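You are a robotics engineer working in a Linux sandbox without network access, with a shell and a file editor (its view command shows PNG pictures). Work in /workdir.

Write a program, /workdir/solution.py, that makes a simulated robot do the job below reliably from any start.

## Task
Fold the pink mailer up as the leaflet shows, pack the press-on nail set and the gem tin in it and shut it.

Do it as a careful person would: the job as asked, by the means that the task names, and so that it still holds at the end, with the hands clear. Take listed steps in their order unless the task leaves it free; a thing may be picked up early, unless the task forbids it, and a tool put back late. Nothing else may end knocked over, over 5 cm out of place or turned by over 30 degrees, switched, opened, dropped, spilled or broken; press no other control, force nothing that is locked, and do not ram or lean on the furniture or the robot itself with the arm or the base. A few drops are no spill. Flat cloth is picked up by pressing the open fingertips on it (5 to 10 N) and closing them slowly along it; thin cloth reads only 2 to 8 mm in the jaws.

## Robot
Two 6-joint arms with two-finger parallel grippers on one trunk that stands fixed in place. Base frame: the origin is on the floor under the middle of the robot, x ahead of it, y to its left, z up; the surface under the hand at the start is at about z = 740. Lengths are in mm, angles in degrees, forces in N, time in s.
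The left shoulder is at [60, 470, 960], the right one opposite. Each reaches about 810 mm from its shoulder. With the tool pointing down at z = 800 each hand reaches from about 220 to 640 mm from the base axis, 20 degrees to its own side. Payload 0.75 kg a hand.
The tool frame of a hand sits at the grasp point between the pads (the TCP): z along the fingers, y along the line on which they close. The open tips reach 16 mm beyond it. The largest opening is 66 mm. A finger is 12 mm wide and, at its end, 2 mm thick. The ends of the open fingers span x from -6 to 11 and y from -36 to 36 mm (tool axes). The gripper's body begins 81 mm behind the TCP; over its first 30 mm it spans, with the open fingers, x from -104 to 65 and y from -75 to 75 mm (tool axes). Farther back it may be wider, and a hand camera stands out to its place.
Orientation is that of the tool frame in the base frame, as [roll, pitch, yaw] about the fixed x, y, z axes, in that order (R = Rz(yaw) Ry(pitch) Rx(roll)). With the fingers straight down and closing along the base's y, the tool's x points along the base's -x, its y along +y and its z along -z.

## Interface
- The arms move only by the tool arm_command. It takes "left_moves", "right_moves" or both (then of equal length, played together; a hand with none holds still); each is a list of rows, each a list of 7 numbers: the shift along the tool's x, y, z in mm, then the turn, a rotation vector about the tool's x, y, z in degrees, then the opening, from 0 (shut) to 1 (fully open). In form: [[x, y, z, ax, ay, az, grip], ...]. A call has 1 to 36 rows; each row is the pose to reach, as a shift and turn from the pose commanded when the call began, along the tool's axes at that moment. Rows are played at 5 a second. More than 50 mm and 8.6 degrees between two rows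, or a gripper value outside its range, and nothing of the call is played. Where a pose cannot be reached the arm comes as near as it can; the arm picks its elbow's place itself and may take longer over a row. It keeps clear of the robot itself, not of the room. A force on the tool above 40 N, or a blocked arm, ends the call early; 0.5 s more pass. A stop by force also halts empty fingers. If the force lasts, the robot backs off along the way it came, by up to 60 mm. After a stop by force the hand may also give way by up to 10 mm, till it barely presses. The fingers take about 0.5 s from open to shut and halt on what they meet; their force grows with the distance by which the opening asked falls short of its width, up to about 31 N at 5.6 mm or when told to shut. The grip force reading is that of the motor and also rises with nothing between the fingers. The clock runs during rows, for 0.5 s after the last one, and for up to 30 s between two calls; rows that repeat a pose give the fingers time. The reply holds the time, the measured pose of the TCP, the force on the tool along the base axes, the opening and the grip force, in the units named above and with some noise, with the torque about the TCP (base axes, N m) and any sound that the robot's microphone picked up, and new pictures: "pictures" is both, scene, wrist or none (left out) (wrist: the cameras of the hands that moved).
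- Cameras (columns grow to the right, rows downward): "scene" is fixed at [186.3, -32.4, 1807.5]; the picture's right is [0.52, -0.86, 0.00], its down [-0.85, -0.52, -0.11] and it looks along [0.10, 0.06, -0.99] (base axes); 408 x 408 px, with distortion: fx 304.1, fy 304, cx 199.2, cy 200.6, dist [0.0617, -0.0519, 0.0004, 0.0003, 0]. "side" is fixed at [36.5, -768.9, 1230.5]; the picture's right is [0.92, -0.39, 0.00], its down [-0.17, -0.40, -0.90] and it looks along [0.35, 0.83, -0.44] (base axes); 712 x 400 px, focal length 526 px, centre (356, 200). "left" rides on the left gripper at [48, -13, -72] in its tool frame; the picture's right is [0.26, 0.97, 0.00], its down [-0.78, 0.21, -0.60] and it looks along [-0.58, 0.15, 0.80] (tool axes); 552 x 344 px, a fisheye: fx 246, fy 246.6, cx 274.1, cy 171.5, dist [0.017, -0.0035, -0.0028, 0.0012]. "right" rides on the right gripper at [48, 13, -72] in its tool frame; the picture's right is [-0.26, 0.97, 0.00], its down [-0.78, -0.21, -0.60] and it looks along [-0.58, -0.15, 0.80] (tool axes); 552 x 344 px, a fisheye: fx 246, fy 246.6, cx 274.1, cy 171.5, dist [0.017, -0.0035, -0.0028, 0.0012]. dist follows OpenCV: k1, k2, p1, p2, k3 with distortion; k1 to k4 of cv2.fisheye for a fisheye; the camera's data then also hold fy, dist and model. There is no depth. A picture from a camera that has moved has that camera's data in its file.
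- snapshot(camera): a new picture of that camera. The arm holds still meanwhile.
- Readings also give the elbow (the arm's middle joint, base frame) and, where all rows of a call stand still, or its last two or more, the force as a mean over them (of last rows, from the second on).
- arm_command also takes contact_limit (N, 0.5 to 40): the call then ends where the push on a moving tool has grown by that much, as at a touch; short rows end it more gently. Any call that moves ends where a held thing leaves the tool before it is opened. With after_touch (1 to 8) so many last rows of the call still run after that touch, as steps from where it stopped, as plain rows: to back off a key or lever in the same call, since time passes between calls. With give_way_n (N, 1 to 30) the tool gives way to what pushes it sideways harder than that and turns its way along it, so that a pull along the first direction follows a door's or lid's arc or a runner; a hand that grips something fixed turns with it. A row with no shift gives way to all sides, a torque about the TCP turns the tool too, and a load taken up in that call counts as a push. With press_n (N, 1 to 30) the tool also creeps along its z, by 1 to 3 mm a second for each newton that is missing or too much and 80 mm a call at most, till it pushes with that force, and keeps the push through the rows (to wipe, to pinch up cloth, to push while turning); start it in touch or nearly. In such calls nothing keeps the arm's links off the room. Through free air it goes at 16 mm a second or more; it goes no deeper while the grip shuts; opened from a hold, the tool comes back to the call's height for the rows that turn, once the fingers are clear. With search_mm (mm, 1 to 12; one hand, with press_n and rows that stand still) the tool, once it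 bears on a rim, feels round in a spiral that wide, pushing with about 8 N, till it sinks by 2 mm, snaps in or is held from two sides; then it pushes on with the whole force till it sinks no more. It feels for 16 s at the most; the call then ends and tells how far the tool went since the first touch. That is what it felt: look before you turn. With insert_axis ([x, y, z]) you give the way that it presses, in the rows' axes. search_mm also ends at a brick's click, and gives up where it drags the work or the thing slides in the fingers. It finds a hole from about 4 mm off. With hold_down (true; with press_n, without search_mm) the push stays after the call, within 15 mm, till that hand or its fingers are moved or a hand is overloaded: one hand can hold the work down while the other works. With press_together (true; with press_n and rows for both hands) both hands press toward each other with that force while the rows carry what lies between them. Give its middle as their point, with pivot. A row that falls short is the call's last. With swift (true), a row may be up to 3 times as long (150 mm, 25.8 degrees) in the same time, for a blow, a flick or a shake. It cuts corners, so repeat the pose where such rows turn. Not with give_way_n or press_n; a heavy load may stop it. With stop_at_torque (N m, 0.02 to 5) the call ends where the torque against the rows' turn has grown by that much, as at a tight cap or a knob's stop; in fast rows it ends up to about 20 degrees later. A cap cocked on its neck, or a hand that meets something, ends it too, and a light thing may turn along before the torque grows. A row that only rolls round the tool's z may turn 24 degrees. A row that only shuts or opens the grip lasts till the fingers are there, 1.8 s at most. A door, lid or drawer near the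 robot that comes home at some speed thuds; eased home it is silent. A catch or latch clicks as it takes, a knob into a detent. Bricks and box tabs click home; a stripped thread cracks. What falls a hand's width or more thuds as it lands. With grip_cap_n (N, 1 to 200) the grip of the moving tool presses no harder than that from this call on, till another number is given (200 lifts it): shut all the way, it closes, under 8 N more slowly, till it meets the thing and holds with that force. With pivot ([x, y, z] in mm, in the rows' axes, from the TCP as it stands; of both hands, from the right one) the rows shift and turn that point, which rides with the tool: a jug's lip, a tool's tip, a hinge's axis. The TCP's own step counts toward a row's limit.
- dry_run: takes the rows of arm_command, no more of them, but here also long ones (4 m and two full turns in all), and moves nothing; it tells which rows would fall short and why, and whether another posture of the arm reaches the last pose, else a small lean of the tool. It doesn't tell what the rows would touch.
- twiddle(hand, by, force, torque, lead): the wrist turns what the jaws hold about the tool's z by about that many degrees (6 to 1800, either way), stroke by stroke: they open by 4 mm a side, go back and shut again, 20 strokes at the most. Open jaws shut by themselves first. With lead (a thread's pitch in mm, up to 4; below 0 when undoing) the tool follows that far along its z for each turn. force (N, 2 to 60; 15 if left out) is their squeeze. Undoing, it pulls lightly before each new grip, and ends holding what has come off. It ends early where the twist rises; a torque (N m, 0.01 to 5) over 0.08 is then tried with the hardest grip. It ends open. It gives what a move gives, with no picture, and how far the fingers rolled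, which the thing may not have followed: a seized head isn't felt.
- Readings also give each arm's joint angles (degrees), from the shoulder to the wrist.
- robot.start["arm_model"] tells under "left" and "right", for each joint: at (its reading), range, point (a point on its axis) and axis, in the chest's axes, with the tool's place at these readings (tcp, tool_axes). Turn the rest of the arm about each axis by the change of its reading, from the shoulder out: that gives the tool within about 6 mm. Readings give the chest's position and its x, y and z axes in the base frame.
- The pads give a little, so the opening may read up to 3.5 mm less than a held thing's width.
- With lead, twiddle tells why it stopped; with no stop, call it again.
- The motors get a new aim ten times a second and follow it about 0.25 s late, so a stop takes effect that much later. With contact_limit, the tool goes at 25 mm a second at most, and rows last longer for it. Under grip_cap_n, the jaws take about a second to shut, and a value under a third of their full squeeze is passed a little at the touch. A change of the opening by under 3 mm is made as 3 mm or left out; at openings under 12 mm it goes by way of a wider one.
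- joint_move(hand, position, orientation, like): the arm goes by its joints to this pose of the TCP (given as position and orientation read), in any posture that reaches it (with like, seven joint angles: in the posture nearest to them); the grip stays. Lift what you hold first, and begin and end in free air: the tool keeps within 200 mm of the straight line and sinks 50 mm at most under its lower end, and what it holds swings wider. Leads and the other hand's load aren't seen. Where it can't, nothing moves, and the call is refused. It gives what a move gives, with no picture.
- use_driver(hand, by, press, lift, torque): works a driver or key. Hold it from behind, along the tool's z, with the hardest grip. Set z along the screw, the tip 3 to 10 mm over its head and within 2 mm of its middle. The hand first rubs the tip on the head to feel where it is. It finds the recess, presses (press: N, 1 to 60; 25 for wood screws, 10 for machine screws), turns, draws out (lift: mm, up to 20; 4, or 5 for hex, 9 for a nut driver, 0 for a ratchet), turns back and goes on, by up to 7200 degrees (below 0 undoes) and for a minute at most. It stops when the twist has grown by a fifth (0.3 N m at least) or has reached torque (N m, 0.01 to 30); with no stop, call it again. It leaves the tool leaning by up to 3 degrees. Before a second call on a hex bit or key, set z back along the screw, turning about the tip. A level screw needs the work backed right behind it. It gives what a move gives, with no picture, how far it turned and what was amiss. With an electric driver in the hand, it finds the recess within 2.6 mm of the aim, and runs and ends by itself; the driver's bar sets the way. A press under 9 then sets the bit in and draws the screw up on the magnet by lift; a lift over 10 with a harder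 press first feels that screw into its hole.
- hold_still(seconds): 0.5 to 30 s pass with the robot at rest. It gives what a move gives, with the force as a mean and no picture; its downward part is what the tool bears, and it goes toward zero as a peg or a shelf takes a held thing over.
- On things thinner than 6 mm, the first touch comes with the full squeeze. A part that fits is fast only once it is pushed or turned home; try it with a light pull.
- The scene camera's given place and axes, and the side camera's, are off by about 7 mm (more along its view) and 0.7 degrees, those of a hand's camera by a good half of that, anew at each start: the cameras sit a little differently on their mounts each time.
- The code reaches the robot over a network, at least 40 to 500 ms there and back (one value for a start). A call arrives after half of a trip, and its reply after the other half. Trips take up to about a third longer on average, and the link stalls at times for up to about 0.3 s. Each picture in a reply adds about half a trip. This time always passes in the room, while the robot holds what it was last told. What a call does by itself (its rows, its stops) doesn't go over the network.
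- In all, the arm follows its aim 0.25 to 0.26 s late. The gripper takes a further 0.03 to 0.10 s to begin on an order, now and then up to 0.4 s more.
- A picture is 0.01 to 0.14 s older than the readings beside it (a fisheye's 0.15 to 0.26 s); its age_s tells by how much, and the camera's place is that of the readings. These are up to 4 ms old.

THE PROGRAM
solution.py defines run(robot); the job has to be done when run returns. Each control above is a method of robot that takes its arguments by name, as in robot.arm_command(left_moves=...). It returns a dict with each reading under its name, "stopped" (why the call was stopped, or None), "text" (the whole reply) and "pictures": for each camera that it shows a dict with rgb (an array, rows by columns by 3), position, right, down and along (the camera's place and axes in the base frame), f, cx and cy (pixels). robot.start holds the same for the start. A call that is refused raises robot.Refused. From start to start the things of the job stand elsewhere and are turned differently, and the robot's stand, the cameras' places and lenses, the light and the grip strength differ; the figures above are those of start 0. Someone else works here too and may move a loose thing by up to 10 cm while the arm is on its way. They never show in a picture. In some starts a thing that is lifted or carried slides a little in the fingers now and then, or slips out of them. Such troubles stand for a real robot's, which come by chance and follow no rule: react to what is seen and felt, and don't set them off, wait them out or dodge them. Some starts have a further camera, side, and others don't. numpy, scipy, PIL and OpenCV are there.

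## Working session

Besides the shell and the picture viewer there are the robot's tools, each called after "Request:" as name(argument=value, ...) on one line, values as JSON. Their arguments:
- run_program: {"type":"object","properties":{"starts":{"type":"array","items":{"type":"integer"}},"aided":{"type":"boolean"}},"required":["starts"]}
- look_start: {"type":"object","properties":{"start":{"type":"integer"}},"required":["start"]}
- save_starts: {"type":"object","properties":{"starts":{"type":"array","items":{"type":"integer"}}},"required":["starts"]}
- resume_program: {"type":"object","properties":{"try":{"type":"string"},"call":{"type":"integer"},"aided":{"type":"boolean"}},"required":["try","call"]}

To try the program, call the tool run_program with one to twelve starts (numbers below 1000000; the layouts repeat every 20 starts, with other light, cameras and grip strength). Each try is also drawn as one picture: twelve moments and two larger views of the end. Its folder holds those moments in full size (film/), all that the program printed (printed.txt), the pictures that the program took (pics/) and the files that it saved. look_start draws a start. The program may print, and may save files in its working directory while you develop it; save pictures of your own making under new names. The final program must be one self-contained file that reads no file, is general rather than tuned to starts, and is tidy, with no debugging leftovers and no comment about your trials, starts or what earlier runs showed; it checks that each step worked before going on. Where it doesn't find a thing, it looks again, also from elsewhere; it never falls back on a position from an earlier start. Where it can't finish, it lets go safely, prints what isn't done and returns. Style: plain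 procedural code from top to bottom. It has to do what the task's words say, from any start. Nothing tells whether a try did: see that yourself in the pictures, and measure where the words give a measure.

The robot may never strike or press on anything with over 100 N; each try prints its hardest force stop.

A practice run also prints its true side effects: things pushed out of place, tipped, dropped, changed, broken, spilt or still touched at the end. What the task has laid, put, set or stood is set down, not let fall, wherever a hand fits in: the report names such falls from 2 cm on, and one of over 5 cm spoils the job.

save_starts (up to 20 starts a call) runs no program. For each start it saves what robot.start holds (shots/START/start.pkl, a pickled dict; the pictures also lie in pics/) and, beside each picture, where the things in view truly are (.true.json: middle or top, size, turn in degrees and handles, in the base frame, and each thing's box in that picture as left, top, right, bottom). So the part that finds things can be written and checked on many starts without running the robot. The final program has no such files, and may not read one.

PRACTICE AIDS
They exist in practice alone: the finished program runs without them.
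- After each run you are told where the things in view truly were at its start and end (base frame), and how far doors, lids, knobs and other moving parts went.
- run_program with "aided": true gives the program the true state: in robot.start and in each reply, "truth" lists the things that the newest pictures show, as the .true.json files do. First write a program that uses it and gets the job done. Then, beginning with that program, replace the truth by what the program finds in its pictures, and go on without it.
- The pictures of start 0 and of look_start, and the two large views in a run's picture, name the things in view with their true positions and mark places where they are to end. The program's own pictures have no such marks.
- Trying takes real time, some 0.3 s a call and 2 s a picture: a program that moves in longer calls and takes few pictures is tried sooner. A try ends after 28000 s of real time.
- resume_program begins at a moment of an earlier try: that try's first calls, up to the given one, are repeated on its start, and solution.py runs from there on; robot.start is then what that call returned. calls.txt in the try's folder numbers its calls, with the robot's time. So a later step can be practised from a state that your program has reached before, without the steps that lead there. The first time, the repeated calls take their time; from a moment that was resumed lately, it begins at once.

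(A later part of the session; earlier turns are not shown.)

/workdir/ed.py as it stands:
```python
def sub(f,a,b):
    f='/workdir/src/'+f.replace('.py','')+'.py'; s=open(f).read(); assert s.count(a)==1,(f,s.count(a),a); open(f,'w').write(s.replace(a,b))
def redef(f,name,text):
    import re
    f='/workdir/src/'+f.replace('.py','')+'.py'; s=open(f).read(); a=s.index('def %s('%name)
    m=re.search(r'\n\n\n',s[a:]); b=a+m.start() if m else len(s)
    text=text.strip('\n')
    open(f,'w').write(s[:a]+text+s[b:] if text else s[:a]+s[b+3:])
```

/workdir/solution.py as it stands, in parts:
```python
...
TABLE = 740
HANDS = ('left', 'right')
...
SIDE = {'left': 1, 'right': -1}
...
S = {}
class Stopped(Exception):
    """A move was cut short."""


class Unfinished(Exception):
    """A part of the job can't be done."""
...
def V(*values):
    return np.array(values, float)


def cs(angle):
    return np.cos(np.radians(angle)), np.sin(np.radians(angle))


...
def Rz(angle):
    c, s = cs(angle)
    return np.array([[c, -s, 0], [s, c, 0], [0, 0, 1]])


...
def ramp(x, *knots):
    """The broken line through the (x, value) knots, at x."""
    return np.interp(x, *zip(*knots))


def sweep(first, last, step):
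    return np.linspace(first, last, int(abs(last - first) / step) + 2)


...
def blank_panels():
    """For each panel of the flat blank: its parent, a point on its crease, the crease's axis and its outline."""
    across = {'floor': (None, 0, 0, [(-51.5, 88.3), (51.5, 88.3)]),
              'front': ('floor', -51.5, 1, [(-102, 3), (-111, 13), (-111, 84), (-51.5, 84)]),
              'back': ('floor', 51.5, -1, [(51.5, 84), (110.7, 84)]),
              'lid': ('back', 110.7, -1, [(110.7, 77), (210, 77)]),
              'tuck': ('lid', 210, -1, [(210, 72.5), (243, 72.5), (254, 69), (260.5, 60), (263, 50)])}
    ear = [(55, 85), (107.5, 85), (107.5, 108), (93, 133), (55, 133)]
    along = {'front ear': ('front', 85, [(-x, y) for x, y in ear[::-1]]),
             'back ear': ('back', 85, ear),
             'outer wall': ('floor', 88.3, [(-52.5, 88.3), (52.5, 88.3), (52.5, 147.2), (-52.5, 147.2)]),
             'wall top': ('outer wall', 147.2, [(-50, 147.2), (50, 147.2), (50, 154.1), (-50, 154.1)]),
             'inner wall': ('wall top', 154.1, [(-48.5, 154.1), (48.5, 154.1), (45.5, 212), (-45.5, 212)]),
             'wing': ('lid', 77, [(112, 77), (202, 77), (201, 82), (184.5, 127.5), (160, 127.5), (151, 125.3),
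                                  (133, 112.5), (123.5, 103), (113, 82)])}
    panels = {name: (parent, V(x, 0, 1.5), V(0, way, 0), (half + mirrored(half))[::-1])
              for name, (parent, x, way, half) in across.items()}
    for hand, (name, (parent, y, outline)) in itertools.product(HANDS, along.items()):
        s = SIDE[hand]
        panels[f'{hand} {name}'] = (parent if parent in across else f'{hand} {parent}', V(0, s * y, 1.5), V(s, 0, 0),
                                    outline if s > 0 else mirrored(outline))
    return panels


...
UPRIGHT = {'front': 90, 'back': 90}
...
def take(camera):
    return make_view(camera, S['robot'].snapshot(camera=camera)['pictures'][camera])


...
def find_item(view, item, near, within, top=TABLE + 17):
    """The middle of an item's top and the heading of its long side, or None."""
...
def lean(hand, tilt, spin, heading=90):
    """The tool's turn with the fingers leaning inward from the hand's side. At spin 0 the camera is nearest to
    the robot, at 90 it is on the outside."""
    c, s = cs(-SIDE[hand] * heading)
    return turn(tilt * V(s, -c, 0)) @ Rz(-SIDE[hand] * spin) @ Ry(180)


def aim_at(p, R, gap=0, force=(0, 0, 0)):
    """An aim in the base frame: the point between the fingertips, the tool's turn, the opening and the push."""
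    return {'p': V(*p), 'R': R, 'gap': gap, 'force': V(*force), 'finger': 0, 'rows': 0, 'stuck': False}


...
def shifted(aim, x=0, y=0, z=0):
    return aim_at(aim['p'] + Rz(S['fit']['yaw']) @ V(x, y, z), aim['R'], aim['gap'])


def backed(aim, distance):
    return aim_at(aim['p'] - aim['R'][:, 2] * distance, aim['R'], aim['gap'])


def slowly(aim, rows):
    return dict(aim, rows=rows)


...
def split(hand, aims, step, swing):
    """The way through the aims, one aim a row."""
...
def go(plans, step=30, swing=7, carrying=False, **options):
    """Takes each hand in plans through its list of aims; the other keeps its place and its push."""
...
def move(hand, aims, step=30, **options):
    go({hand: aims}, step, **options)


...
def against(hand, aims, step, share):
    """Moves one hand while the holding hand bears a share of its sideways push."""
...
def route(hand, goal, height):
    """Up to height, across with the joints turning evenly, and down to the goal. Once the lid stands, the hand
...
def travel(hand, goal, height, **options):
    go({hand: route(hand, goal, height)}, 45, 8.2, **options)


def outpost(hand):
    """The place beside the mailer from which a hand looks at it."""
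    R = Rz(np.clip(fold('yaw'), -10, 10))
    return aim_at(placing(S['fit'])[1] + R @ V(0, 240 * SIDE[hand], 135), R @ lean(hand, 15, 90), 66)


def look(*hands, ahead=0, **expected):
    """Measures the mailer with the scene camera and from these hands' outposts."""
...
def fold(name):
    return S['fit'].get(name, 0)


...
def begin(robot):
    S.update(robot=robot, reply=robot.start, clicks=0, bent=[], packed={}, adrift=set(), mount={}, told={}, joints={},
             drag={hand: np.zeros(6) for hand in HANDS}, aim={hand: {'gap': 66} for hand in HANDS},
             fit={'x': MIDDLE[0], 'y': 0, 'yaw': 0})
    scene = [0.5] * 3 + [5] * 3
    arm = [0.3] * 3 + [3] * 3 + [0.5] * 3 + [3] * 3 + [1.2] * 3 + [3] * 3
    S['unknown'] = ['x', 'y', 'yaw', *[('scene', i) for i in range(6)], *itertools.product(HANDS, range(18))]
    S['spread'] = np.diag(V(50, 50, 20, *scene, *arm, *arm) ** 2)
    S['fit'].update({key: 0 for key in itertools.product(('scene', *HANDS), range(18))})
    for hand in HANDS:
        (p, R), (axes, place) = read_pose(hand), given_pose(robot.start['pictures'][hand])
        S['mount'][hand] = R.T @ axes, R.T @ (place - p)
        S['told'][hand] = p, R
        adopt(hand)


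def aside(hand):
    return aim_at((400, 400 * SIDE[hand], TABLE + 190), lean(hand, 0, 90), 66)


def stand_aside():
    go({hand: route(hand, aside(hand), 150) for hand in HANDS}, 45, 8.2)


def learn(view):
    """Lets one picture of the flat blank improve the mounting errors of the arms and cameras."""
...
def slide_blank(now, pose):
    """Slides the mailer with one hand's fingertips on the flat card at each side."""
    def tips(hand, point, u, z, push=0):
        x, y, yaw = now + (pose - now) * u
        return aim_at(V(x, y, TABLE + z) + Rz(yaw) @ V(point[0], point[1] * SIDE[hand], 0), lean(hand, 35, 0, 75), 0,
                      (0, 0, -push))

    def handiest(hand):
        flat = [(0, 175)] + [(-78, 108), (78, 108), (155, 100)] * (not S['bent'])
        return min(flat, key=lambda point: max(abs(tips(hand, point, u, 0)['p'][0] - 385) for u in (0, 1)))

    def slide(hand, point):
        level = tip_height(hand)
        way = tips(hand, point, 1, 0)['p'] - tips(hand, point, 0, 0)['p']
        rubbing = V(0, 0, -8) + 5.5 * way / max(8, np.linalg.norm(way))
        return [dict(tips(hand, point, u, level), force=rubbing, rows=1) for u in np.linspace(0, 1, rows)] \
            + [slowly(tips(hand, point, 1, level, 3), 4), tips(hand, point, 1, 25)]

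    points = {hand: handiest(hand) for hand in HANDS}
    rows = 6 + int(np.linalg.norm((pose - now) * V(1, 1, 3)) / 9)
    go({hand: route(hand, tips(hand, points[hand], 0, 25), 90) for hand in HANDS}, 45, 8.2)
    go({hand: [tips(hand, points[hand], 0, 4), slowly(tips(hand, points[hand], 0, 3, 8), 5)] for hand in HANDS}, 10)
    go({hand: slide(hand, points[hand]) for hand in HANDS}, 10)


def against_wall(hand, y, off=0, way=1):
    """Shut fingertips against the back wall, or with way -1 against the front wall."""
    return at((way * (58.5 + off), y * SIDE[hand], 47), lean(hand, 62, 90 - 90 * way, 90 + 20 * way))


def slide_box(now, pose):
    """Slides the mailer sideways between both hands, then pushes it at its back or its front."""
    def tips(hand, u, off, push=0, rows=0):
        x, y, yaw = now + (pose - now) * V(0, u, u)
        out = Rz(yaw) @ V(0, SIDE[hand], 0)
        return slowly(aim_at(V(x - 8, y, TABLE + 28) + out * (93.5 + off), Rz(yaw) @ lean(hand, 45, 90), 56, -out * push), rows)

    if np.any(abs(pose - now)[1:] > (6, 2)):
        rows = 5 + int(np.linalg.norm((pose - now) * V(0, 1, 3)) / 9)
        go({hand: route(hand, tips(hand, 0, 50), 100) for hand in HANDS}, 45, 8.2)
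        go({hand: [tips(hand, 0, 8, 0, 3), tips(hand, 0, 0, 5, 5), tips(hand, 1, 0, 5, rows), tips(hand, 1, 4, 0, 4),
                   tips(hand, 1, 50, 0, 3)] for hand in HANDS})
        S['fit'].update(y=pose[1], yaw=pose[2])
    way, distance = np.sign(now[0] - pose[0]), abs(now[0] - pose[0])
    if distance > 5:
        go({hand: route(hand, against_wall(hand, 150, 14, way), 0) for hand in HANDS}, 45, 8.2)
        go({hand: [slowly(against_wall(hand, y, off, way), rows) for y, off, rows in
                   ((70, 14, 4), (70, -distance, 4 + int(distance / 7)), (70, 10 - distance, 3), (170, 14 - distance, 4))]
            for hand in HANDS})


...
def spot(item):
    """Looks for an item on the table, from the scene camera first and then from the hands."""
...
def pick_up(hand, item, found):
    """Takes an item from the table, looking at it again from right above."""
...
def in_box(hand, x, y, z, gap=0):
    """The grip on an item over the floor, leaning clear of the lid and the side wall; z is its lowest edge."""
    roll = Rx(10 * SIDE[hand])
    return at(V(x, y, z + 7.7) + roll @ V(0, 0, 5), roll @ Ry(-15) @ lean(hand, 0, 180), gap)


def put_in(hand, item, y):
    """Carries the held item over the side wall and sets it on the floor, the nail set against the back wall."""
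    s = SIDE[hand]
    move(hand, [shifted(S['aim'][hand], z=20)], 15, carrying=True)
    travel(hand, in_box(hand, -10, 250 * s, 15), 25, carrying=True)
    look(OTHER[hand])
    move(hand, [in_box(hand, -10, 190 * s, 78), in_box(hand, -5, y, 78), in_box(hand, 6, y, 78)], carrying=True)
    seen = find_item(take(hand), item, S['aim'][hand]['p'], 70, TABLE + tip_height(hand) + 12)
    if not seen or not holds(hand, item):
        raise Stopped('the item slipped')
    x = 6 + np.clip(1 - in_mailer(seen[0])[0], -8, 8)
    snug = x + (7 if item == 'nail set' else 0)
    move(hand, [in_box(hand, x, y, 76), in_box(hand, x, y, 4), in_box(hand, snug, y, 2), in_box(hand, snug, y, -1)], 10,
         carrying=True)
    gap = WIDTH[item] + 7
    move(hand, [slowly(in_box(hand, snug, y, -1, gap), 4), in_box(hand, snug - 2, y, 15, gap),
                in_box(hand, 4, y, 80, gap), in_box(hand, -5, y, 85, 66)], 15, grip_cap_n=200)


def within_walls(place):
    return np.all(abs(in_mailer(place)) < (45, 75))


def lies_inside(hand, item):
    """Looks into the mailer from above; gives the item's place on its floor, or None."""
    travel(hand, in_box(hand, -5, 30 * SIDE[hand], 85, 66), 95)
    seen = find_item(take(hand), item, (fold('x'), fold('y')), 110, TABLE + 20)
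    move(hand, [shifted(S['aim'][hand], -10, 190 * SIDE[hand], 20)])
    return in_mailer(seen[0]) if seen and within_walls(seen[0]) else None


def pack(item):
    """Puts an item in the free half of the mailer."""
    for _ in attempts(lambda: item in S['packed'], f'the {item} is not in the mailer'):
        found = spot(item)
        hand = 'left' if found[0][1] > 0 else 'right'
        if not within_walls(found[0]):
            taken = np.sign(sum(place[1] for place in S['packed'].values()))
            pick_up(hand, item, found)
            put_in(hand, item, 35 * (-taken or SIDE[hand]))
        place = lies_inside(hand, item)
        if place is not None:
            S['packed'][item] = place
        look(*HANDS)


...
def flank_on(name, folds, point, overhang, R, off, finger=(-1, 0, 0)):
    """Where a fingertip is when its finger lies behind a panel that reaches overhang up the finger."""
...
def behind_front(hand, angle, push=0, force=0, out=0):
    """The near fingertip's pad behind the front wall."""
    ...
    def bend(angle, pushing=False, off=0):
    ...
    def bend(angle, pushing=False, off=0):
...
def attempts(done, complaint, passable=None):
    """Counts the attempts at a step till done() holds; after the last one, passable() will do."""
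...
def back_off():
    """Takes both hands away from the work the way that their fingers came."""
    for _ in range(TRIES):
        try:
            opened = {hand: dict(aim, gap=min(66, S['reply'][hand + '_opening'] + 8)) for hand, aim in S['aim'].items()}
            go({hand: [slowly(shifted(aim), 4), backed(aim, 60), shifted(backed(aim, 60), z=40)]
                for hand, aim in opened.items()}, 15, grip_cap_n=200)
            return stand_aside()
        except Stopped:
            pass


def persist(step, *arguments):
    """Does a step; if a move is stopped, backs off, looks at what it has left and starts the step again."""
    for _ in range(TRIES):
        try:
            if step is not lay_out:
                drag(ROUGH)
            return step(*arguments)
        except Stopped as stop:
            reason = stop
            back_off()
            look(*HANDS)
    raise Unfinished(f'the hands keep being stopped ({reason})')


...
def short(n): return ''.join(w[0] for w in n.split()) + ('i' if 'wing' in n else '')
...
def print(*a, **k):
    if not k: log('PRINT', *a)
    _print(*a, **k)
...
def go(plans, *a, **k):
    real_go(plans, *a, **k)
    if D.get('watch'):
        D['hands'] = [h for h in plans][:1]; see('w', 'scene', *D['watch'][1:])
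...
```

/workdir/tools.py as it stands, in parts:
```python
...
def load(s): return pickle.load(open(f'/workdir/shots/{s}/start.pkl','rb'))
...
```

```bash
cd /workdir && sed -E 's/ (lwt|liw|rwt|riw)=[0-9\/]+//g' runs/114_start200/log.txt | cut -c1-130 | head -50
```

```text
376 ## pack nail set t=1000
378 item s nail (306 -332 748) e(5.5 2.6)a1
380 item r nail (306 -332 748) e(5.0 1.4)a1
388 see sl (401 -1 0)e(0.7 1.8 1.4) d0.00
390 item r nail (399 26 842) e(-0.2 -2.2)a2
391 SHORT right hand  row 5 (row 5: joint 2 at its end (1 is at the shoulder); short by 9.0 m
392 SHORT right hand  row 3 (row 3: joint 2 at its end (1 is at the shoulder); short by 10.0 
393 SHORT right hand  row 1 (row 1: joint 2 at its end (1 is at the shoulder); short by 11.0 
394 SHORT right hand  row 1 (row 1: joint 2 at its end (1 is at the shoulder); short by 12.0 
395 SHORT right hand  row 1 (row 1: joint 2 at its end (1 is at the shoulder); short by 9.0 m
396 SHORT right hand  row 1 (row 1: joint 2 at its end (1 is at the shoulder); short by 7.0 m
397 SHORT right hand  row 1 (row 1: joint 2 at its end (1 is at the shoulder); short by 6.0 m
398 SHORT right hand  row 1 (row 1: joint 2 at its end (1 is at the shoulder); short by 6.0 m
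399 SHORT right hand  row 1 (row 1: joint 2 at its end (1 is at the shoulder); short by 6.0 m
400 SHORT right hand  row 1 (row 1: joint 2 at its end (1 is at the shoulder); short by 9.0 m
403 item r nail (400 15 751) e(2.2 3.0)a-1
413 see slr (399 2 -1)e(0.5 1.7 1.0) d0.01
packed {'dummy': array([  0., -35.]), 'nail set': array([ 1.6, 19.1])}
413 ## pack nail set t=1051
415 item s nail (400 15 751) None
417 item l nail (400 15 751) None
419 item r nail (400 15 751) None
421 item l nail (400 15 751) None
423 item r nail (400 15 751) None
425 item l nail (400 15 751) e(1.2 -13.0)a-0
427 item l nail (400 15 751) e(4.3 2.3)a-3
432 see slr (399 2 -1)e(0.6 1.8 1.0) d0.01
packed {'nail set': array([ 5.6, 15.7])}
432 ## pack gem tin t=1075
434 item s gem  (323 345 748) e(-0.8 4.9)
436 item l gem  (323 345 748) e(-1.6 4.8)
444 see sr (399 1 -1)e(0.7 0.9 0.9) d0.02
445 SHORT left hand  row 11 (row 11: joint 2 at its end (1 is at the shoulder); short by 4.0 
447 item l gem  (396 -29 831) e(2.1 4.4)
448 SHORT left hand  row 8 (row 8: joint 2 at its end (1 is at the shoulder); short by 10.0 m
449 SHORT left hand  row 1 (row 1: joint 2 at its end (1 is at the shoulder); short by 9.0 mm
450 SHORT left hand  row 1 (row 1: joint 2 at its end (1 is at the shoulder); short by 9.0 mm
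451 SHORT left hand  row 1 (row 1: joint 2 at its end (1 is at the shoulder); short by 8.0 mm
452 SHORT left hand  row 1 (row 1: joint 2 at its end (1 is at the shoulder); short by 11.0 m
453 SHORT left hand  row 1 (row 1: joint 2 at its end (1 is at the shoulder); short by 11.0 m
454 SHORT left hand  row 1 (row 1: joint 2 at its end (1 is at the shoulder); short by 10.0 m
455 SHORT left hand  row 1 (row 1: joint 2 at its end (1 is at the shoulder); short by 11.0 m
456 SHORT left hand  row 1 (row 1: joint 2 at its end (1 is at the shoulder); short by 8.0 mm
457 SHORT left hand  row 1 (row 1: joint 2 at its end (1 is at the shoulder); short by 12.0 m
460 item l gem  (397 -30 761) e(2.2 -3.0)
470 see slr (393 -4 3)e(0.9 2.2 0.4) d0.01
packed {'nail set': array([ 5.6, 15.7]), 'gem tin': array([  1.2, -33.9])}
471 end L(24 246 133) e(-1 2 -2) F(-7 5 0) R(-12 -231 137) e(1 4 2) F(0 0 0) | f=89 b=90 lfe=90 lbe=90 low=90 rfe=89 rbe=89 row=90
```

```bash
cd /workdir && python - <<'E'
from ed import *
redef('e_items','lies_inside','''
def lies_inside(hand, item):
    """Looks into the mailer from above."""
    travel(hand, in_box(hand, -5, 30 * SIDE[hand], 85, 66), 95)
    seen = find_item(take(hand), item, (fold('x'), fold('y')), 110, TABLE + 20)
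    move(hand, [shifted(S['aim'][hand], -10, 190 * SIDE[hand], 20)])
    return seen and within_walls(seen[0])
''')
redef('e_items','pack','''
def pack(item):
    """The nearer hand puts the item in its half of the mailer."""
    for _ in attempts(lambda: item in S['packed'], f'the {item} is not in the mailer'):
        found = spot(item)
        hand = 'left' if found[0][1] > 0 else 'right'
        if not within_walls(found[0]):
            pick_up(hand, item, found)
            put_in(hand, item)
        if lies_inside(hand, item):
            S['packed'].add(item)
        look(*HANDS)
''')
sub('e_items','def put_in(hand, item, y):','def put_in(hand, item):')
sub('e_items',"""    s = SIDE[hand]
    move(hand, [shifted(S['aim'][hand], z=20)]""","""    s, y = SIDE[hand], 35 * SIDE[hand]
    move(hand, [shifted(S['aim'][hand], z=20)]""")
sub('d_prep',"packed={}, adrift=set(), mount={}, told={}, joints={},\n             drag=","packed=set(), adrift=set(), mount={}, told={},\n             joints={}, drag=")
E
cat src/*.py | sed -e :a -e '/^\n*$/{$d;N;ba' -e '}' > solution.py; python -m pyflakes solution.py 2>&1 | head; python - <<'E'
import ast,re
s=open('/workdir/solution.py').read(); t=ast.parse(s)
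names=[n.name for n in t.body if isinstance(n,ast.FunctionDef)]+[x.id for n in t.body if isinstance(n,ast.Assign) for g in n.targets for x in ast.walk(g) if isinstance(x,ast.Name)]
print('unused:',[n for n in names if len(re.findall(r'\b%s\b'%n,s))<2],'dups:',{n for n in names if names.count(n)>1})
print(len(s.split('\n')),'lines, longest',max(map(len,s.split('\n'))),'over120:',sum(len(l)>120 for l in s.split('\n')))
print(re.findall(r'.*(?:truth|open\(|pickle|start \d|trial|debug).*',s))
E
grep -n "def begin" -A5 solution.py; tail -32 solution.py; rm -rf src_bak_115; cp -r src src_bak_115
```

```text
python3.13: No module named pyflakes
unused: ['run'] dups: set()
1512 lines, longest 130 over120: 13
[]
662:def begin(robot):
663-    S.update(robot=robot, reply=robot.start, clicks=0, bent=[], packed=set(), adrift=set(), mount={}, told={},
664-             joints={}, drag={hand: np.zeros(6) for hand in HANDS}, aim={hand: {'gap': 66} for hand in HANDS},
665-             fit={'x': MIDDLE[0], 'y': 0, 'yaw': 0})
666-    scene = [0.5] * 3 + [5] * 3
667-    arm = [0.3] * 3 + [3] * 3 + [0.5] * 3 + [3] * 3 + [1.2] * 3 + [3] * 3
            back_off()
            look(*HANDS)
    raise Unfinished(f'the hands keep being stopped ({reason})')


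def run(robot):
    begin(robot)
    try:
        persist(lay_out)
        lid_hand = S['lid hand']
        persist(start_creases, lid_hand)
        persist(raise_front, OTHER[lid_hand])
        persist(raise_back, lid_hand)
        if fold('front') < 66:      # the lid has bent it out again
            persist(raise_front, OTHER[lid_hand])
        S['place'] = WORKPLACE
        persist(drag, EXACT)
        for hand in HANDS:
            persist(fold_ears, hand)
        for hand in HANDS:
            persist(fold_side, hand)
        for item in WIDTH:
            persist(pack, item)
        persist(fold_tuck, 'right')
        for hand in HANDS:
            persist(fold_wing, hand)
        persist(shut, 'right')
        stand_aside()
        print('The mailer is folded, packed and shut.')
    except (Unfinished, Stopped, robot.Refused) as trouble:
        print(f'The job is not finished: {trouble}.')
        back_off()
```

```bash
cd /workdir && grep -n '.\{121,\}' src/*.py | cut -c1-175
```

```text
src/c_move.py:136:        for share, way in ((1, V(1, 1, 1)), (1, V(1, 1, 1)), (1 / 2, V(-1, -1, -1)), (1 / 3, V(1, -1, 1)), (1 / 4, V(-1, 1, -1))):
src/c_move.py:197:            go({hand: route(hand, shifted(outpost(hand), ahead + extra, 0, abs(extra)), 100) for hand in hands}, 45, 8.2)
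src/d_prep.py:118:        return slowly(aim_at(V(x - 8, y, TABLE + 28) + out * (93.5 + off), Rz(yaw) @ lean(hand, 45, 90), 56, -out * push), rows)
src/d_prep.py:130:                   ((70, 14, 4), (70, -distance, 4 + int(distance / 7)), (70, 10 - distance, 3), (170, 14 - distance, 4))]
src/d_prep.py:135:    """Brings the mailer to its place if it is farther off than the tolerance in x, y or yaw, and no side is half done."""
src/e_items.py:72:    """Sets an item aside if it lies where the flaps and the hands need the table, with the mailer at y = middle or 0."""
src/f_fold.py:94:    R = lean(hand, ramp(total, (20, 57), (60, 62), (100, 62), (135, 30)), 90, 90 + way * ramp(total, (50, 0), (120, 12)))
src/f_fold.py:141:    against(hand, [behind_front(hand, angle) for angle in sweep(top - 12, 75, 10)] + [last, shifted(last, z=50)], 15, 0.5)
src/f_fold.py:226:    move(hand, [slowly(dict(astride, gap=0), 6), slowly(dict(astride, gap=0), 4), slowly(astride, 4), shifted(astride, z=80)])
src/f_fold.py:388:    against(hand, [bend(angle) for angle in sweep(top - 18, 0.53 * top, 18)] + [last, backed(last, away + 10)], 20, 0.95)
src/f_fold.py:398:        p, normal = flank_on('tuck', dict(UPRIGHT, tuck=angle), (210 + reach, -22 * SIDE[hand]), (53 - reach) * 1.25, R, off)
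src/f_fold.py:422:        p, normal = flank_on(name, {**UPRIGHT, name: angle}, (155.7, SIDE[hand] * (77 + reach)), (50 - reach) * 1.15, R, off)
src/f_fold.py:424:        gap = np.clip((ramp(angle, (116, 64), (134, 55)) - p[0]) / cs(heading)[1], 0, 66) * ramp(angle, (30, 0), (70, 1))
```

```bash
cd /workdir && python - <<'E'
from ed import *
sub('c_move',"""        for share, way in ((1, V(1, 1, 1)), (1, V(1, 1, 1)), (1 / 2, V(-1, -1, -1)), (1 / 3, V(1, -1, 1)), (1 / 4, V(-1, 1, -1))):
            move(hand, [shifted(home, *15 * way), slowly(home, 3)])""","""        for share, *way in (1, 1, 1, 1), (1, 1, 1, 1), (1 / 2, -1, -1, -1), (1 / 3, 1, -1, 1), (1 / 4, -1, 1, -1):
            move(hand, [shifted(home, *15 * V(*way)), slowly(home, 3)])""")
sub('c_move',"""            go({hand: route(hand, shifted(outpost(hand), ahead + extra, 0, abs(extra)), 100) for hand in hands}, 45, 8.2)
""","""            travel_to({hand: shifted(outpost(hand), ahead + extra, 0, abs(extra)) for hand in hands}, 100)
""")
redef('c_move','travel','''
def travel_to(goals, height, **options):
    go({hand: route(hand, goal, height) for hand, goal in goals.items()}, 45, 8.2, **options)


def travel(hand, goal, height, **options):
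    travel_to({hand: goal}, height, **options)
''')
sub('d_prep',"go({hand: route(hand, aside(hand), 150) for hand in HANDS}, 45, 8.2)","travel_to({hand: aside(hand) for hand in HANDS}, 150)")
sub('d_prep',"go({hand: route(hand, tips(hand, points[hand], 0, 25), 90) for hand in HANDS}, 45, 8.2)","travel_to({hand: tips(hand, points[hand], 0, 25) for hand in HANDS}, 90)")
sub('d_prep',"go({hand: route(hand, tips(hand, 0, 50), 100) for hand in HANDS}, 45, 8.2)","travel_to({hand: tips(hand, 0, 50) for hand in HANDS}, 100)")
sub('d_prep',"""        go({hand: route(hand, against_wall(hand, 150, 14, way), 0) for hand in HANDS}, 45, 8.2)
        go({hand: [slowly(against_wall(hand, y, off, way), rows) for y, off, rows in
                   ((70, 14, 4), (70, -distance, 4 + int(distance / 7)), (70, 10 - distance, 3), (170, 14 - distance, 4))]
            for hand in HANDS})""","""        push = (70, 14, 4), (70, -distance, 4 + int(distance / 7)), (70, 10 - distance, 3), (170, 14 - distance, 4)
        travel_to({hand: against_wall(hand, 150, 14, way) for hand in HANDS}, 0)
        go({hand: [slowly(against_wall(hand, y, off, way), rows) for y, off, rows in push] for hand in HANDS})""")
sub('d_prep',"""        return slowly(aim_at(V(x - 8, y, TABLE + 28) + out * (93.5 + off), Rz(yaw) @ lean(hand, 45, 90), 56, -out * push), rows)""",
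"""        p = V(x - 8, y, TABLE + 28) + out * (93.5 + off)
        return slowly(aim_at(p, Rz(yaw) @ lean(hand, 45, 90), 56, -out * push), rows)""")
sub('d_prep','''"""Brings the mailer to its place if it is farther off than the tolerance in x, y or yaw, and no side is half done."""''','''"""Brings the mailer to its place if x, y or yaw is beyond the tolerance, unless a side is half done."""''')
sub('d_prep',"""        s = SIDE[hand]
        for x, y, z, tilt, spin in viewpoints:
            travel(hand, aim_at(offset * V(1, s * offset[1] > 0, 1) + V(x, s * y, z), lean(hand, tilt, spin), 66), 80)
            learn(take(hand))
        travel(hand, aside(hand), 130)
""","""        s, learnt = SIDE[hand], 0
        for x, y, z, tilt, spin in viewpoints:
            travel(hand, aim_at(offset * V(1, s * offset[1] > 0, 1) + V(x, s * y, z), lean(hand, tilt, spin), 66), 80)
            learnt += learn(take(hand))
        travel(hand, aside(hand), 130)
        if not learnt:
            raise Stopped(f'the {hand} camera does not make out the blank')
""")
sub('e_items','''"""Sets an item aside if it lies where the flaps and the hands need the table, with the mailer at y = middle or 0."""''','''"""Sets an item aside if the flaps and the hands need its place, with the mailer at y = middle or 0."""''')
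sub('f_fold',"""    R = lean(hand, ramp(total, (20, 57), (60, 62), (100, 62), (135, 30)), 90, 90 + way * ramp(total, (50, 0), (120, 12)))
""","""    tilt = ramp(total, (20, 57), (60, 62), (100, 62), (135, 30))
    R = lean(hand, tilt, 90, 90 + way * ramp(total, (50, 0), (120, 12)))
""")
sub('f_fold',"""    against(hand, [behind_front(hand, angle) for angle in sweep(top - 12, 75, 10)] + [last, shifted(last, z=50)], 15, 0.5)
""","""    easing = [behind_front(hand, angle) for angle in sweep(top - 12, 75, 10)]
    against(hand, easing + [last, shifted(last, z=50)], 15, 0.5)
""")
sub('f_fold',"""    move(hand, [slowly(dict(astride, gap=0), 6), slowly(dict(astride, gap=0), 4), slowly(astride, 4), shifted(astride, z=80)])
""","""    pinch = dict(astride, gap=0)
    move(hand, [slowly(pinch, 6), slowly(pinch, 4), slowly(astride, 4), shifted(astride, z=80)])
""")
sub('f_fold',"""    against(hand, [bend(angle) for angle in sweep(top - 18, 0.53 * top, 18)] + [last, backed(last, away + 10)], 20, 0.95)
""","""    easing = [bend(angle) for angle in sweep(top - 18, 0.53 * top, 18)]
    against(hand, easing + [last, backed(last, away + 10)], 20, 0.95)
""")
sub('f_fold',"""        p, normal = flank_on('tuck', dict(UPRIGHT, tuck=angle), (210 + reach, -22 * SIDE[hand]), (53 - reach) * 1.25, R, off)
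""","""        point = 210 + reach, -22 * SIDE[hand]
        p, normal = flank_on('tuck', dict(UPRIGHT, tuck=angle), point, (53 - reach) * 1.25, R, off)
""")
sub('f_fold',"""        p, normal = flank_on(name, {**UPRIGHT, name: angle}, (155.7, SIDE[hand] * (77 + reach)), (50 - reach) * 1.15, R, off)
""","""        point = 155.7, SIDE[hand] * (77 + reach)
        p, normal = flank_on(name, {**UPRIGHT, name: angle}, point, (50 - reach) * 1.15, R, off)
""")
sub('f_fold',"""        gap = np.clip((ramp(angle, (116, 64), (134, 55)) - p[0]) / cs(heading)[1], 0, 66) * ramp(angle, (30, 0), (70, 1))
""","""        behind = ramp(angle, (116, 64), (134, 55))
        gap = np.clip((behind - p[0]) / cs(heading)[1], 0, 66) * ramp(angle, (30, 0), (70, 1))
""")
sub('g_run',"""            return stand_aside()
        except Stopped:""","""            return stand_aside()
        except (Stopped, S['robot'].Refused):""")
sub('g_run',"raise Unfinished(f'the hands keep being stopped ({reason})')","raise Unfinished(f'a step keeps failing ({reason})')")
sub('g_run','"""Does a step; if a move is stopped, backs off,','"""Does a step; if it is stopped, backs off,')
sub('a_core','"""A move was cut short."""','"""A step was cut short and can be started again."""')
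E
grep -n '.\{121,\}' src/*.py | cut -c1-150; grep -n "45, 8.2" src/*.py
cat > rp.py <<'E'
# replay a logged run through the given sources; report where the commands first differ
import pickle,glob,sys,numpy as np
log=pickle.load(open(sys.argv[1]+'/log.pkl','rb'))
g={}; exec(open('solution.py').read(),g); st={'i':0,'diff':[]}
class Fake:
    start=log[0][2]
    class Refused(Exception): pass
    def __getattr__(s,name):
        def f(**kw):
            st['i']+=1; e=log[st['i']]; assert e[0]==name,(st['i'],e[0],name)
            for k,v in kw.items():
                w=e[1]['kw'].get(k)
                if k.endswith('moves') and (np.shape(v)!=np.shape(w) or abs(np.array(v)-np.array(w)).max()>0.05): st['diff'].append(st['i'])
            return e[2]
        return f
g['run'](Fake()); print(st['i'],len(log)-1,sorted(set(st['diff'])))
E
cat src/*.py | sed -e :a -e '/^\n*$/{$d;N;ba' -e '}' > solution.py; python rp.py runs/113_start200 & python rp.py runs/113_start204; wait
```

```text
src/c_move.py:183:    go({hand: route(hand, goal, height) for hand, goal in goals.items()}, 45, 8.2, **options)
The mailer is folded, packed and shut.
522 522 [191, 208, 209, 211, 218, 220, 236, 237, 239, 246, 247, 248, 267, 450, 509]
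The mailer is folded, packed and shut.
505 505 [122, 171, 207, 208, 210, 217, 218, 219, 221, 235, 236, 238, 245, 246, 247, 438, 492]
```

```bash
cd /workdir && cp solution.py final_116.py && cat src_bak_113/*.py > /tmp/old.py && sed "s#open('solution.py')#open('/tmp/old.py')#" rp.py > rp_old.py && (python rp_old.py runs/113_start200 & python rp_old.py runs/113_start204; wait); rm -rf src_bak_116; cp -r src src_bak_116; cmp solution.py final_116.py && grep -c "truth\|pickle" solution.py
```

```text
The mailer is folded, packed and shut.
505 505 [122, 171, 221, 438, 492]
The mailer is folded, packed and shut.
522 522 [191, 267, 450, 509]
0
```

Request:
run_program(starts=[1009,1010,1011,1013,1014,1016,1017,1018,1001,1002,1006,1012], aided=false)

```text
start 1009: the program ran to its end; ended at 1381 s after 531 calls; force stops 0; side effects: none; picture: runs/115_start1009/film.png
truly, at the start (base frame, mm): pink mailer middle [345.0, 79.0, 741.0], turned -94.0 degrees; press-on nail set middle [322.0, -204.0, 748.0], turned -110.0 degrees; pink mailer inside top [349.0, 79.0, 743.0], turned -94.0 degrees; gem tin middle [309.0, 400.0, 748.0], turned -125.0 degrees; pink mailer right outer wall middle [337.0, -39.0, 741.0], turned to -0.0 degrees (shut 90.0, open 0.0); pink mailer right wall top middle [335.0, -71.0, 741.0], turned to -0.0 degrees (shut 90.0, open 0.0); pink mailer right inner wall middle [333.0, -103.0, 741.0], turned to -0.0 degrees (shut 90.0, open 0.0); pink mailer right back ear middle [417.0, -34.0, 741.0], turned to 0.0 degrees (shut 90.0, open 0.0); pink mailer right front ear middle [258.0, -23.0, 741.0], turned to -0.0 degrees (shut 90.0, open 0.0); pink mailer back wall middle [426.0, 73.0, 741.0], turned to -0.0 degrees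 (shut 90.0, open 0.0); pink mailer front wall middle [265.0, 85.0, 741.0], turned to 0.0 degrees (shut 90.0, open 0.0); pink mailer right lid wing middle [499.0, -31.0, 741.0], turned to 0.0 degrees (shut 90.0, open 0.0); pink mailer lid middle [505.0, 68.0, 741.0], turned to -0.0 degrees (shut 90.0, open 0.0); pink mailer left inner wall middle [358.0, 261.0, 741.0], turned to -0.0 degrees (shut 90.0, open 0.0); pink mailer left wall top middle [356.0, 230.0, 741.0], turned to -0.0 degrees (shut 90.0, open 0.0); pink mailer left outer wall middle [354.0, 197.0, 741.0], turned to -0.0 degrees (shut 90.0, open 0.0)
truly, at the end (base frame, mm): pink mailer middle [392.0, -11.0, 741.0], turned -92.0 degrees; press-on nail set middle [396.0, -44.0, 751.0], turned -3.0 degrees; pink mailer inside top [396.0, -12.0, 743.0], turned -92.0 degrees; gem tin middle [393.0, 28.0, 752.0], turned 153.0 degrees; pink mailer right wall top middle [389.0, -97.0, 800.0], turned to 93.9 degrees (shut 90.0, open 0.0); pink mailer right outer wall middle [389.0, -100.0, 771.0], turned to 89.6 degrees (shut 90.0, open 0.0); pink mailer left wall top middle [396.0, 74.0, 800.0], turned to 93.9 degrees (shut 90.0, open 0.0); pink mailer right back ear middle [417.0, -98.0, 769.0], turned to 89.6 degrees (shut 90.0, open 0.0); pink mailer right inner wall middle [389.0, -93.0, 771.0], turned to 85.4 degrees (shut 90.0, open 0.0); pink mailer right front ear middle [360.0, -95.0, 770.0], turned to 89.6 degrees (shut 90.0, open 0.0); pink mailer right lid wing middle [391.0, -88.0, 777.0], turned to 91.7 degrees (shut 90.0, open 0.0); pink mailer left outer wall middle [396.0, 77.0, 771.0], turned to 89.6 degrees (shut 90.0, open 0.0); purple towel middle [618.0, 614.0, 763.0], its own corners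 [[540.0, 678.0, 743.0], [612.0, 561.0, 742.0], [729.0, 557.0, 743.0], [584.0, 696.0, 751.0]], 25% lying open; pink mailer left front ear middle [366.0, 75.0, 770.0], turned to 89.8 degrees (shut 90.0, open 0.0); pink mailer left back ear middle [424.0, 72.0, 769.0], turned to 89.7 degrees (shut 90.0, open 0.0); pink mailer left inner wall middle [396.0, 70.0, 771.0], turned to 85.4 degrees (shut 90.0, open 0.0)
truly, parts that move: pink mailer right outer wall turns from 90 (shut) to 0 (open) degrees: -0 at the start, -0.1 to 90.6 on the way, 89.6 at the end; pink mailer right wall top turns from 90 (shut) to 0 (open) degrees: -0 at the start, -0.1 to 98.9 on the way, 93.9 at the end; pink mailer right inner wall turns from 90 (shut) to 0 (open) degrees: -0 at the start, -0 to 109.3 on the way, 85.4 at the end; pink mailer right back ear turns from 90 (shut) to 0 (open) degrees: 0 at the start, -65.5 to 172 on the way, 89.6 at the end; pink mailer right front ear turns from 90 (shut) to 0 (open) degrees: -0 at the start, -45.1 to 165.4 on the way, 89.6 at the end; pink mailer back wall turns from 90 (shut) to 0 (open) degrees: -0 at the start, -0 to 158.5 on the way, 91.2 at the end; pink mailer front wall turns from 90 (shut) to 0 (open) degrees: 0 at the start, 0 to 152.9 on the way, 89.3 at the end; pink mailer right lid wing turns from 90 (shut) to 0 (open) degrees: 0 at the start, -0.5 to 155.9 on the way, 91.7 at the end
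The mailer is folded, packed and shut.

start 1010: the program ran to its end; ended at 1387 s after 501 calls; force stops 0; side effects: none; picture: runs/115_start1010/film.png
truly, at the start (base frame, mm): pink mailer middle [386.0, 30.0, 741.0], turned -68.0 degrees; press-on nail set middle [334.0, -214.0, 748.0], turned 19.0 degrees; pink mailer inside top [389.0, 32.0, 743.0], turned -68.0 degrees; gem tin middle [364.0, 359.0, 748.0], turned -113.0 degrees; pink mailer right front ear middle [352.0, -99.0, 741.0], turned to -0.0 degrees (shut 90.0, open 0.0); pink mailer right outer wall middle [430.0, -79.0, 741.0], turned to -0.0 degrees (shut 90.0, open 0.0); pink mailer front wall middle [311.0, 0.0, 741.0], turned to 0.0 degrees (shut 90.0, open 0.0); pink mailer right wall top middle [442.0, -109.0, 741.0], turned to -0.0 degrees (shut 90.0, open 0.0); pink mailer right inner wall middle [454.0, -139.0, 741.0], turned to -0.0 degrees (shut 90.0, open 0.0); pink mailer left wall top middle [329.0, 170.0, 741.0], turned to -0.0 degrees (shut 90.0, open 0.0); pink mailer left inner wall middle [317.0, 200.0, 741.0], turned to -0.0 degrees (shut 90.0, open 0.0); pink mailer left outer wall middle [341.0, 140.0, 741.0], turned to -0.0 degrees (shut 90.0, open 0.0); pink mailer right back ear middle [500.0, -39.0, 741.0], turned to 0.0 degrees (shut 90.0, open 0.0); pink mailer left front ear middle [272.0, 100.0, 741.0], turned to -0.0 degrees (shut 90.0, open 0.0); pink mailer left back ear middle [419.0, 160.0, 741.0], turned to 0.0 degrees (shut 90.0, open 0.0); pink mailer back wall middle [461.0, 61.0, 741.0], turned to -0.0 degrees (shut 90.0, open 0.0)
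truly, at the end (base frame, mm): pink mailer middle [390.0, -5.0, 741.0], turned -86.0 degrees; press-on nail set middle [398.0, -41.0, 751.0], turned -176.0 degrees; pink mailer inside top [394.0, -5.0, 743.0], turned -86.0 degrees; gem tin middle [387.0, 28.0, 752.0], turned -154.0 degrees; pink mailer right wall top middle [396.0, -90.0, 800.0], turned to 94.2 degrees (shut 90.0, open 0.0); pink mailer right outer wall middle [396.0, -94.0, 771.0], turned to 89.6 degrees (shut 90.0, open 0.0); pink mailer left wall top middle [384.0, 80.0, 800.0], turned to 94.0 degrees (shut 90.0, open 0.0); pink mailer right front ear middle [366.0, -92.0, 770.0], turned to 89.9 degrees (shut 90.0, open 0.0); pink mailer right inner wall middle [395.0, -87.0, 771.0], turned to 85.1 degrees (shut 90.0, open 0.0); pink mailer right back ear middle [424.0, -88.0, 769.0], turned to 90.0 degrees (shut 90.0, open 0.0); pink mailer right lid wing middle [396.0, -81.0, 777.0], turned to 92.2 degrees (shut 90.0, open 0.0); pink mailer left outer wall middle [384.0, 83.0, 771.0], turned to 89.6 degrees (shut 90.0, open 0.0); pink mailer left back ear middle [412.0, 81.0, 769.0], turned to 89.5 degrees (shut 90.0, open 0.0); pink mailer left inner wall middle [384.0, 76.0, 771.0], turned to 85.3 degrees (shut 90.0, open 0.0); pink mailer left lid wing middle [386.0, 72.0, 777.0], turned to 89.9 degrees (shut 90.0, open 0.0); purple towel middle [668.0, 564.0, 763.0], its own corners [[590.0, 628.0, 743.0], [662.0, 511.0, 742.0], [779.0, 507.0, 743.0], [633.0, 646.0, 751.0]], 25% lying open
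truly, parts that move: pink mailer right front ear turns from 90 (shut) to 0 (open) degrees: -0 at the start, -68.6 to 166.6 on the way, 89.9 at the end; pink mailer right outer wall turns from 90 (shut) to 0 (open) degrees: -0 at the start, -0.1 to 90.6 on the way, 89.6 at the end; pink mailer front wall turns from 90 (shut) to 0 (open) degrees: 0 at the start, 0 to 159.8 on the way, 89.3 at the end; pink mailer right wall top turns from 90 (shut) to 0 (open) degrees: -0 at the start, -0.1 to 98.9 on the way, 94.2 at the end; pink mailer right inner wall turns from 90 (shut) to 0 (open) degrees: -0 at the start, -0 to 111.2 on the way, 85.1 at the end; pink mailer left wall top turns from 90 (shut) to 0 (open) degrees: -0 at the start, -0 to 98.9 on the way, 94 at the end; pink mailer left inner wall turns from 90 (shut) to 0 (open) degrees: -0 at the start, -0 to 93.6 on the way, 85.3 at the end; pink mailer left outer wall turns from 90 (shut) to 0 (open) degrees: -0 at the start, -0.1 to 90.7 on the way, 89.6 at the end
The mailer is folded, packed and shut.

start 1011: the program ran to its end; ended at 1521 s after 498 calls; force stops 0; side effects: none; picture: runs/115_start1011/film.png
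truly, at the start (base frame, mm): pink mailer middle [355.0, -55.0, 741.0], turned -56.0 degrees; press-on nail set middle [300.0, -265.0, 748.0], turned 140.0 degrees; pink mailer inside top [358.0, -52.0, 743.0], turned -56.0 degrees; gem tin middle [278.0, 295.0, 748.0], turned -71.0 degrees; pink mailer left back ear middle [361.0, 79.0, 741.0], turned to 0.0 degrees (shut 90.0, open 0.0); pink mailer left inner wall middle [253.0, 97.0, 741.0], turned to -0.0 degrees (shut 90.0, open 0.0); pink mailer left wall top middle [270.0, 70.0, 741.0], turned to -0.0 degrees (shut 90.0, open 0.0); pink mailer left outer wall middle [289.0, 43.0, 741.0], turned to -0.0 degrees (shut 90.0, open 0.0); pink mailer left lid wing middle [433.0, 117.0, 741.0], turned to 0.0 degrees (shut 90.0, open 0.0); pink mailer right front ear middle [349.0, -188.0, 741.0], turned to -0.0 degrees (shut 90.0, open 0.0); pink mailer left front ear middle [229.0, -10.0, 741.0], turned to -0.0 degrees (shut 90.0, open 0.0); pink mailer back wall middle [422.0, -9.0, 741.0], turned to -0.0 degrees (shut 90.0, open 0.0); pink mailer right outer wall middle [421.0, -152.0, 741.0], turned to -0.0 degrees (shut 90.0, open 0.0); pink mailer right wall top middle [440.0, -180.0, 741.0], turned to -0.0 degrees (shut 90.0, open 0.0); pink mailer right inner wall middle [458.0, -206.0, 741.0], turned to -0.0 degrees (shut 90.0, open 0.0); pink mailer lid middle [488.0, 35.0, 741.0], turned to -0.0 degrees (shut 90.0, open 0.0)
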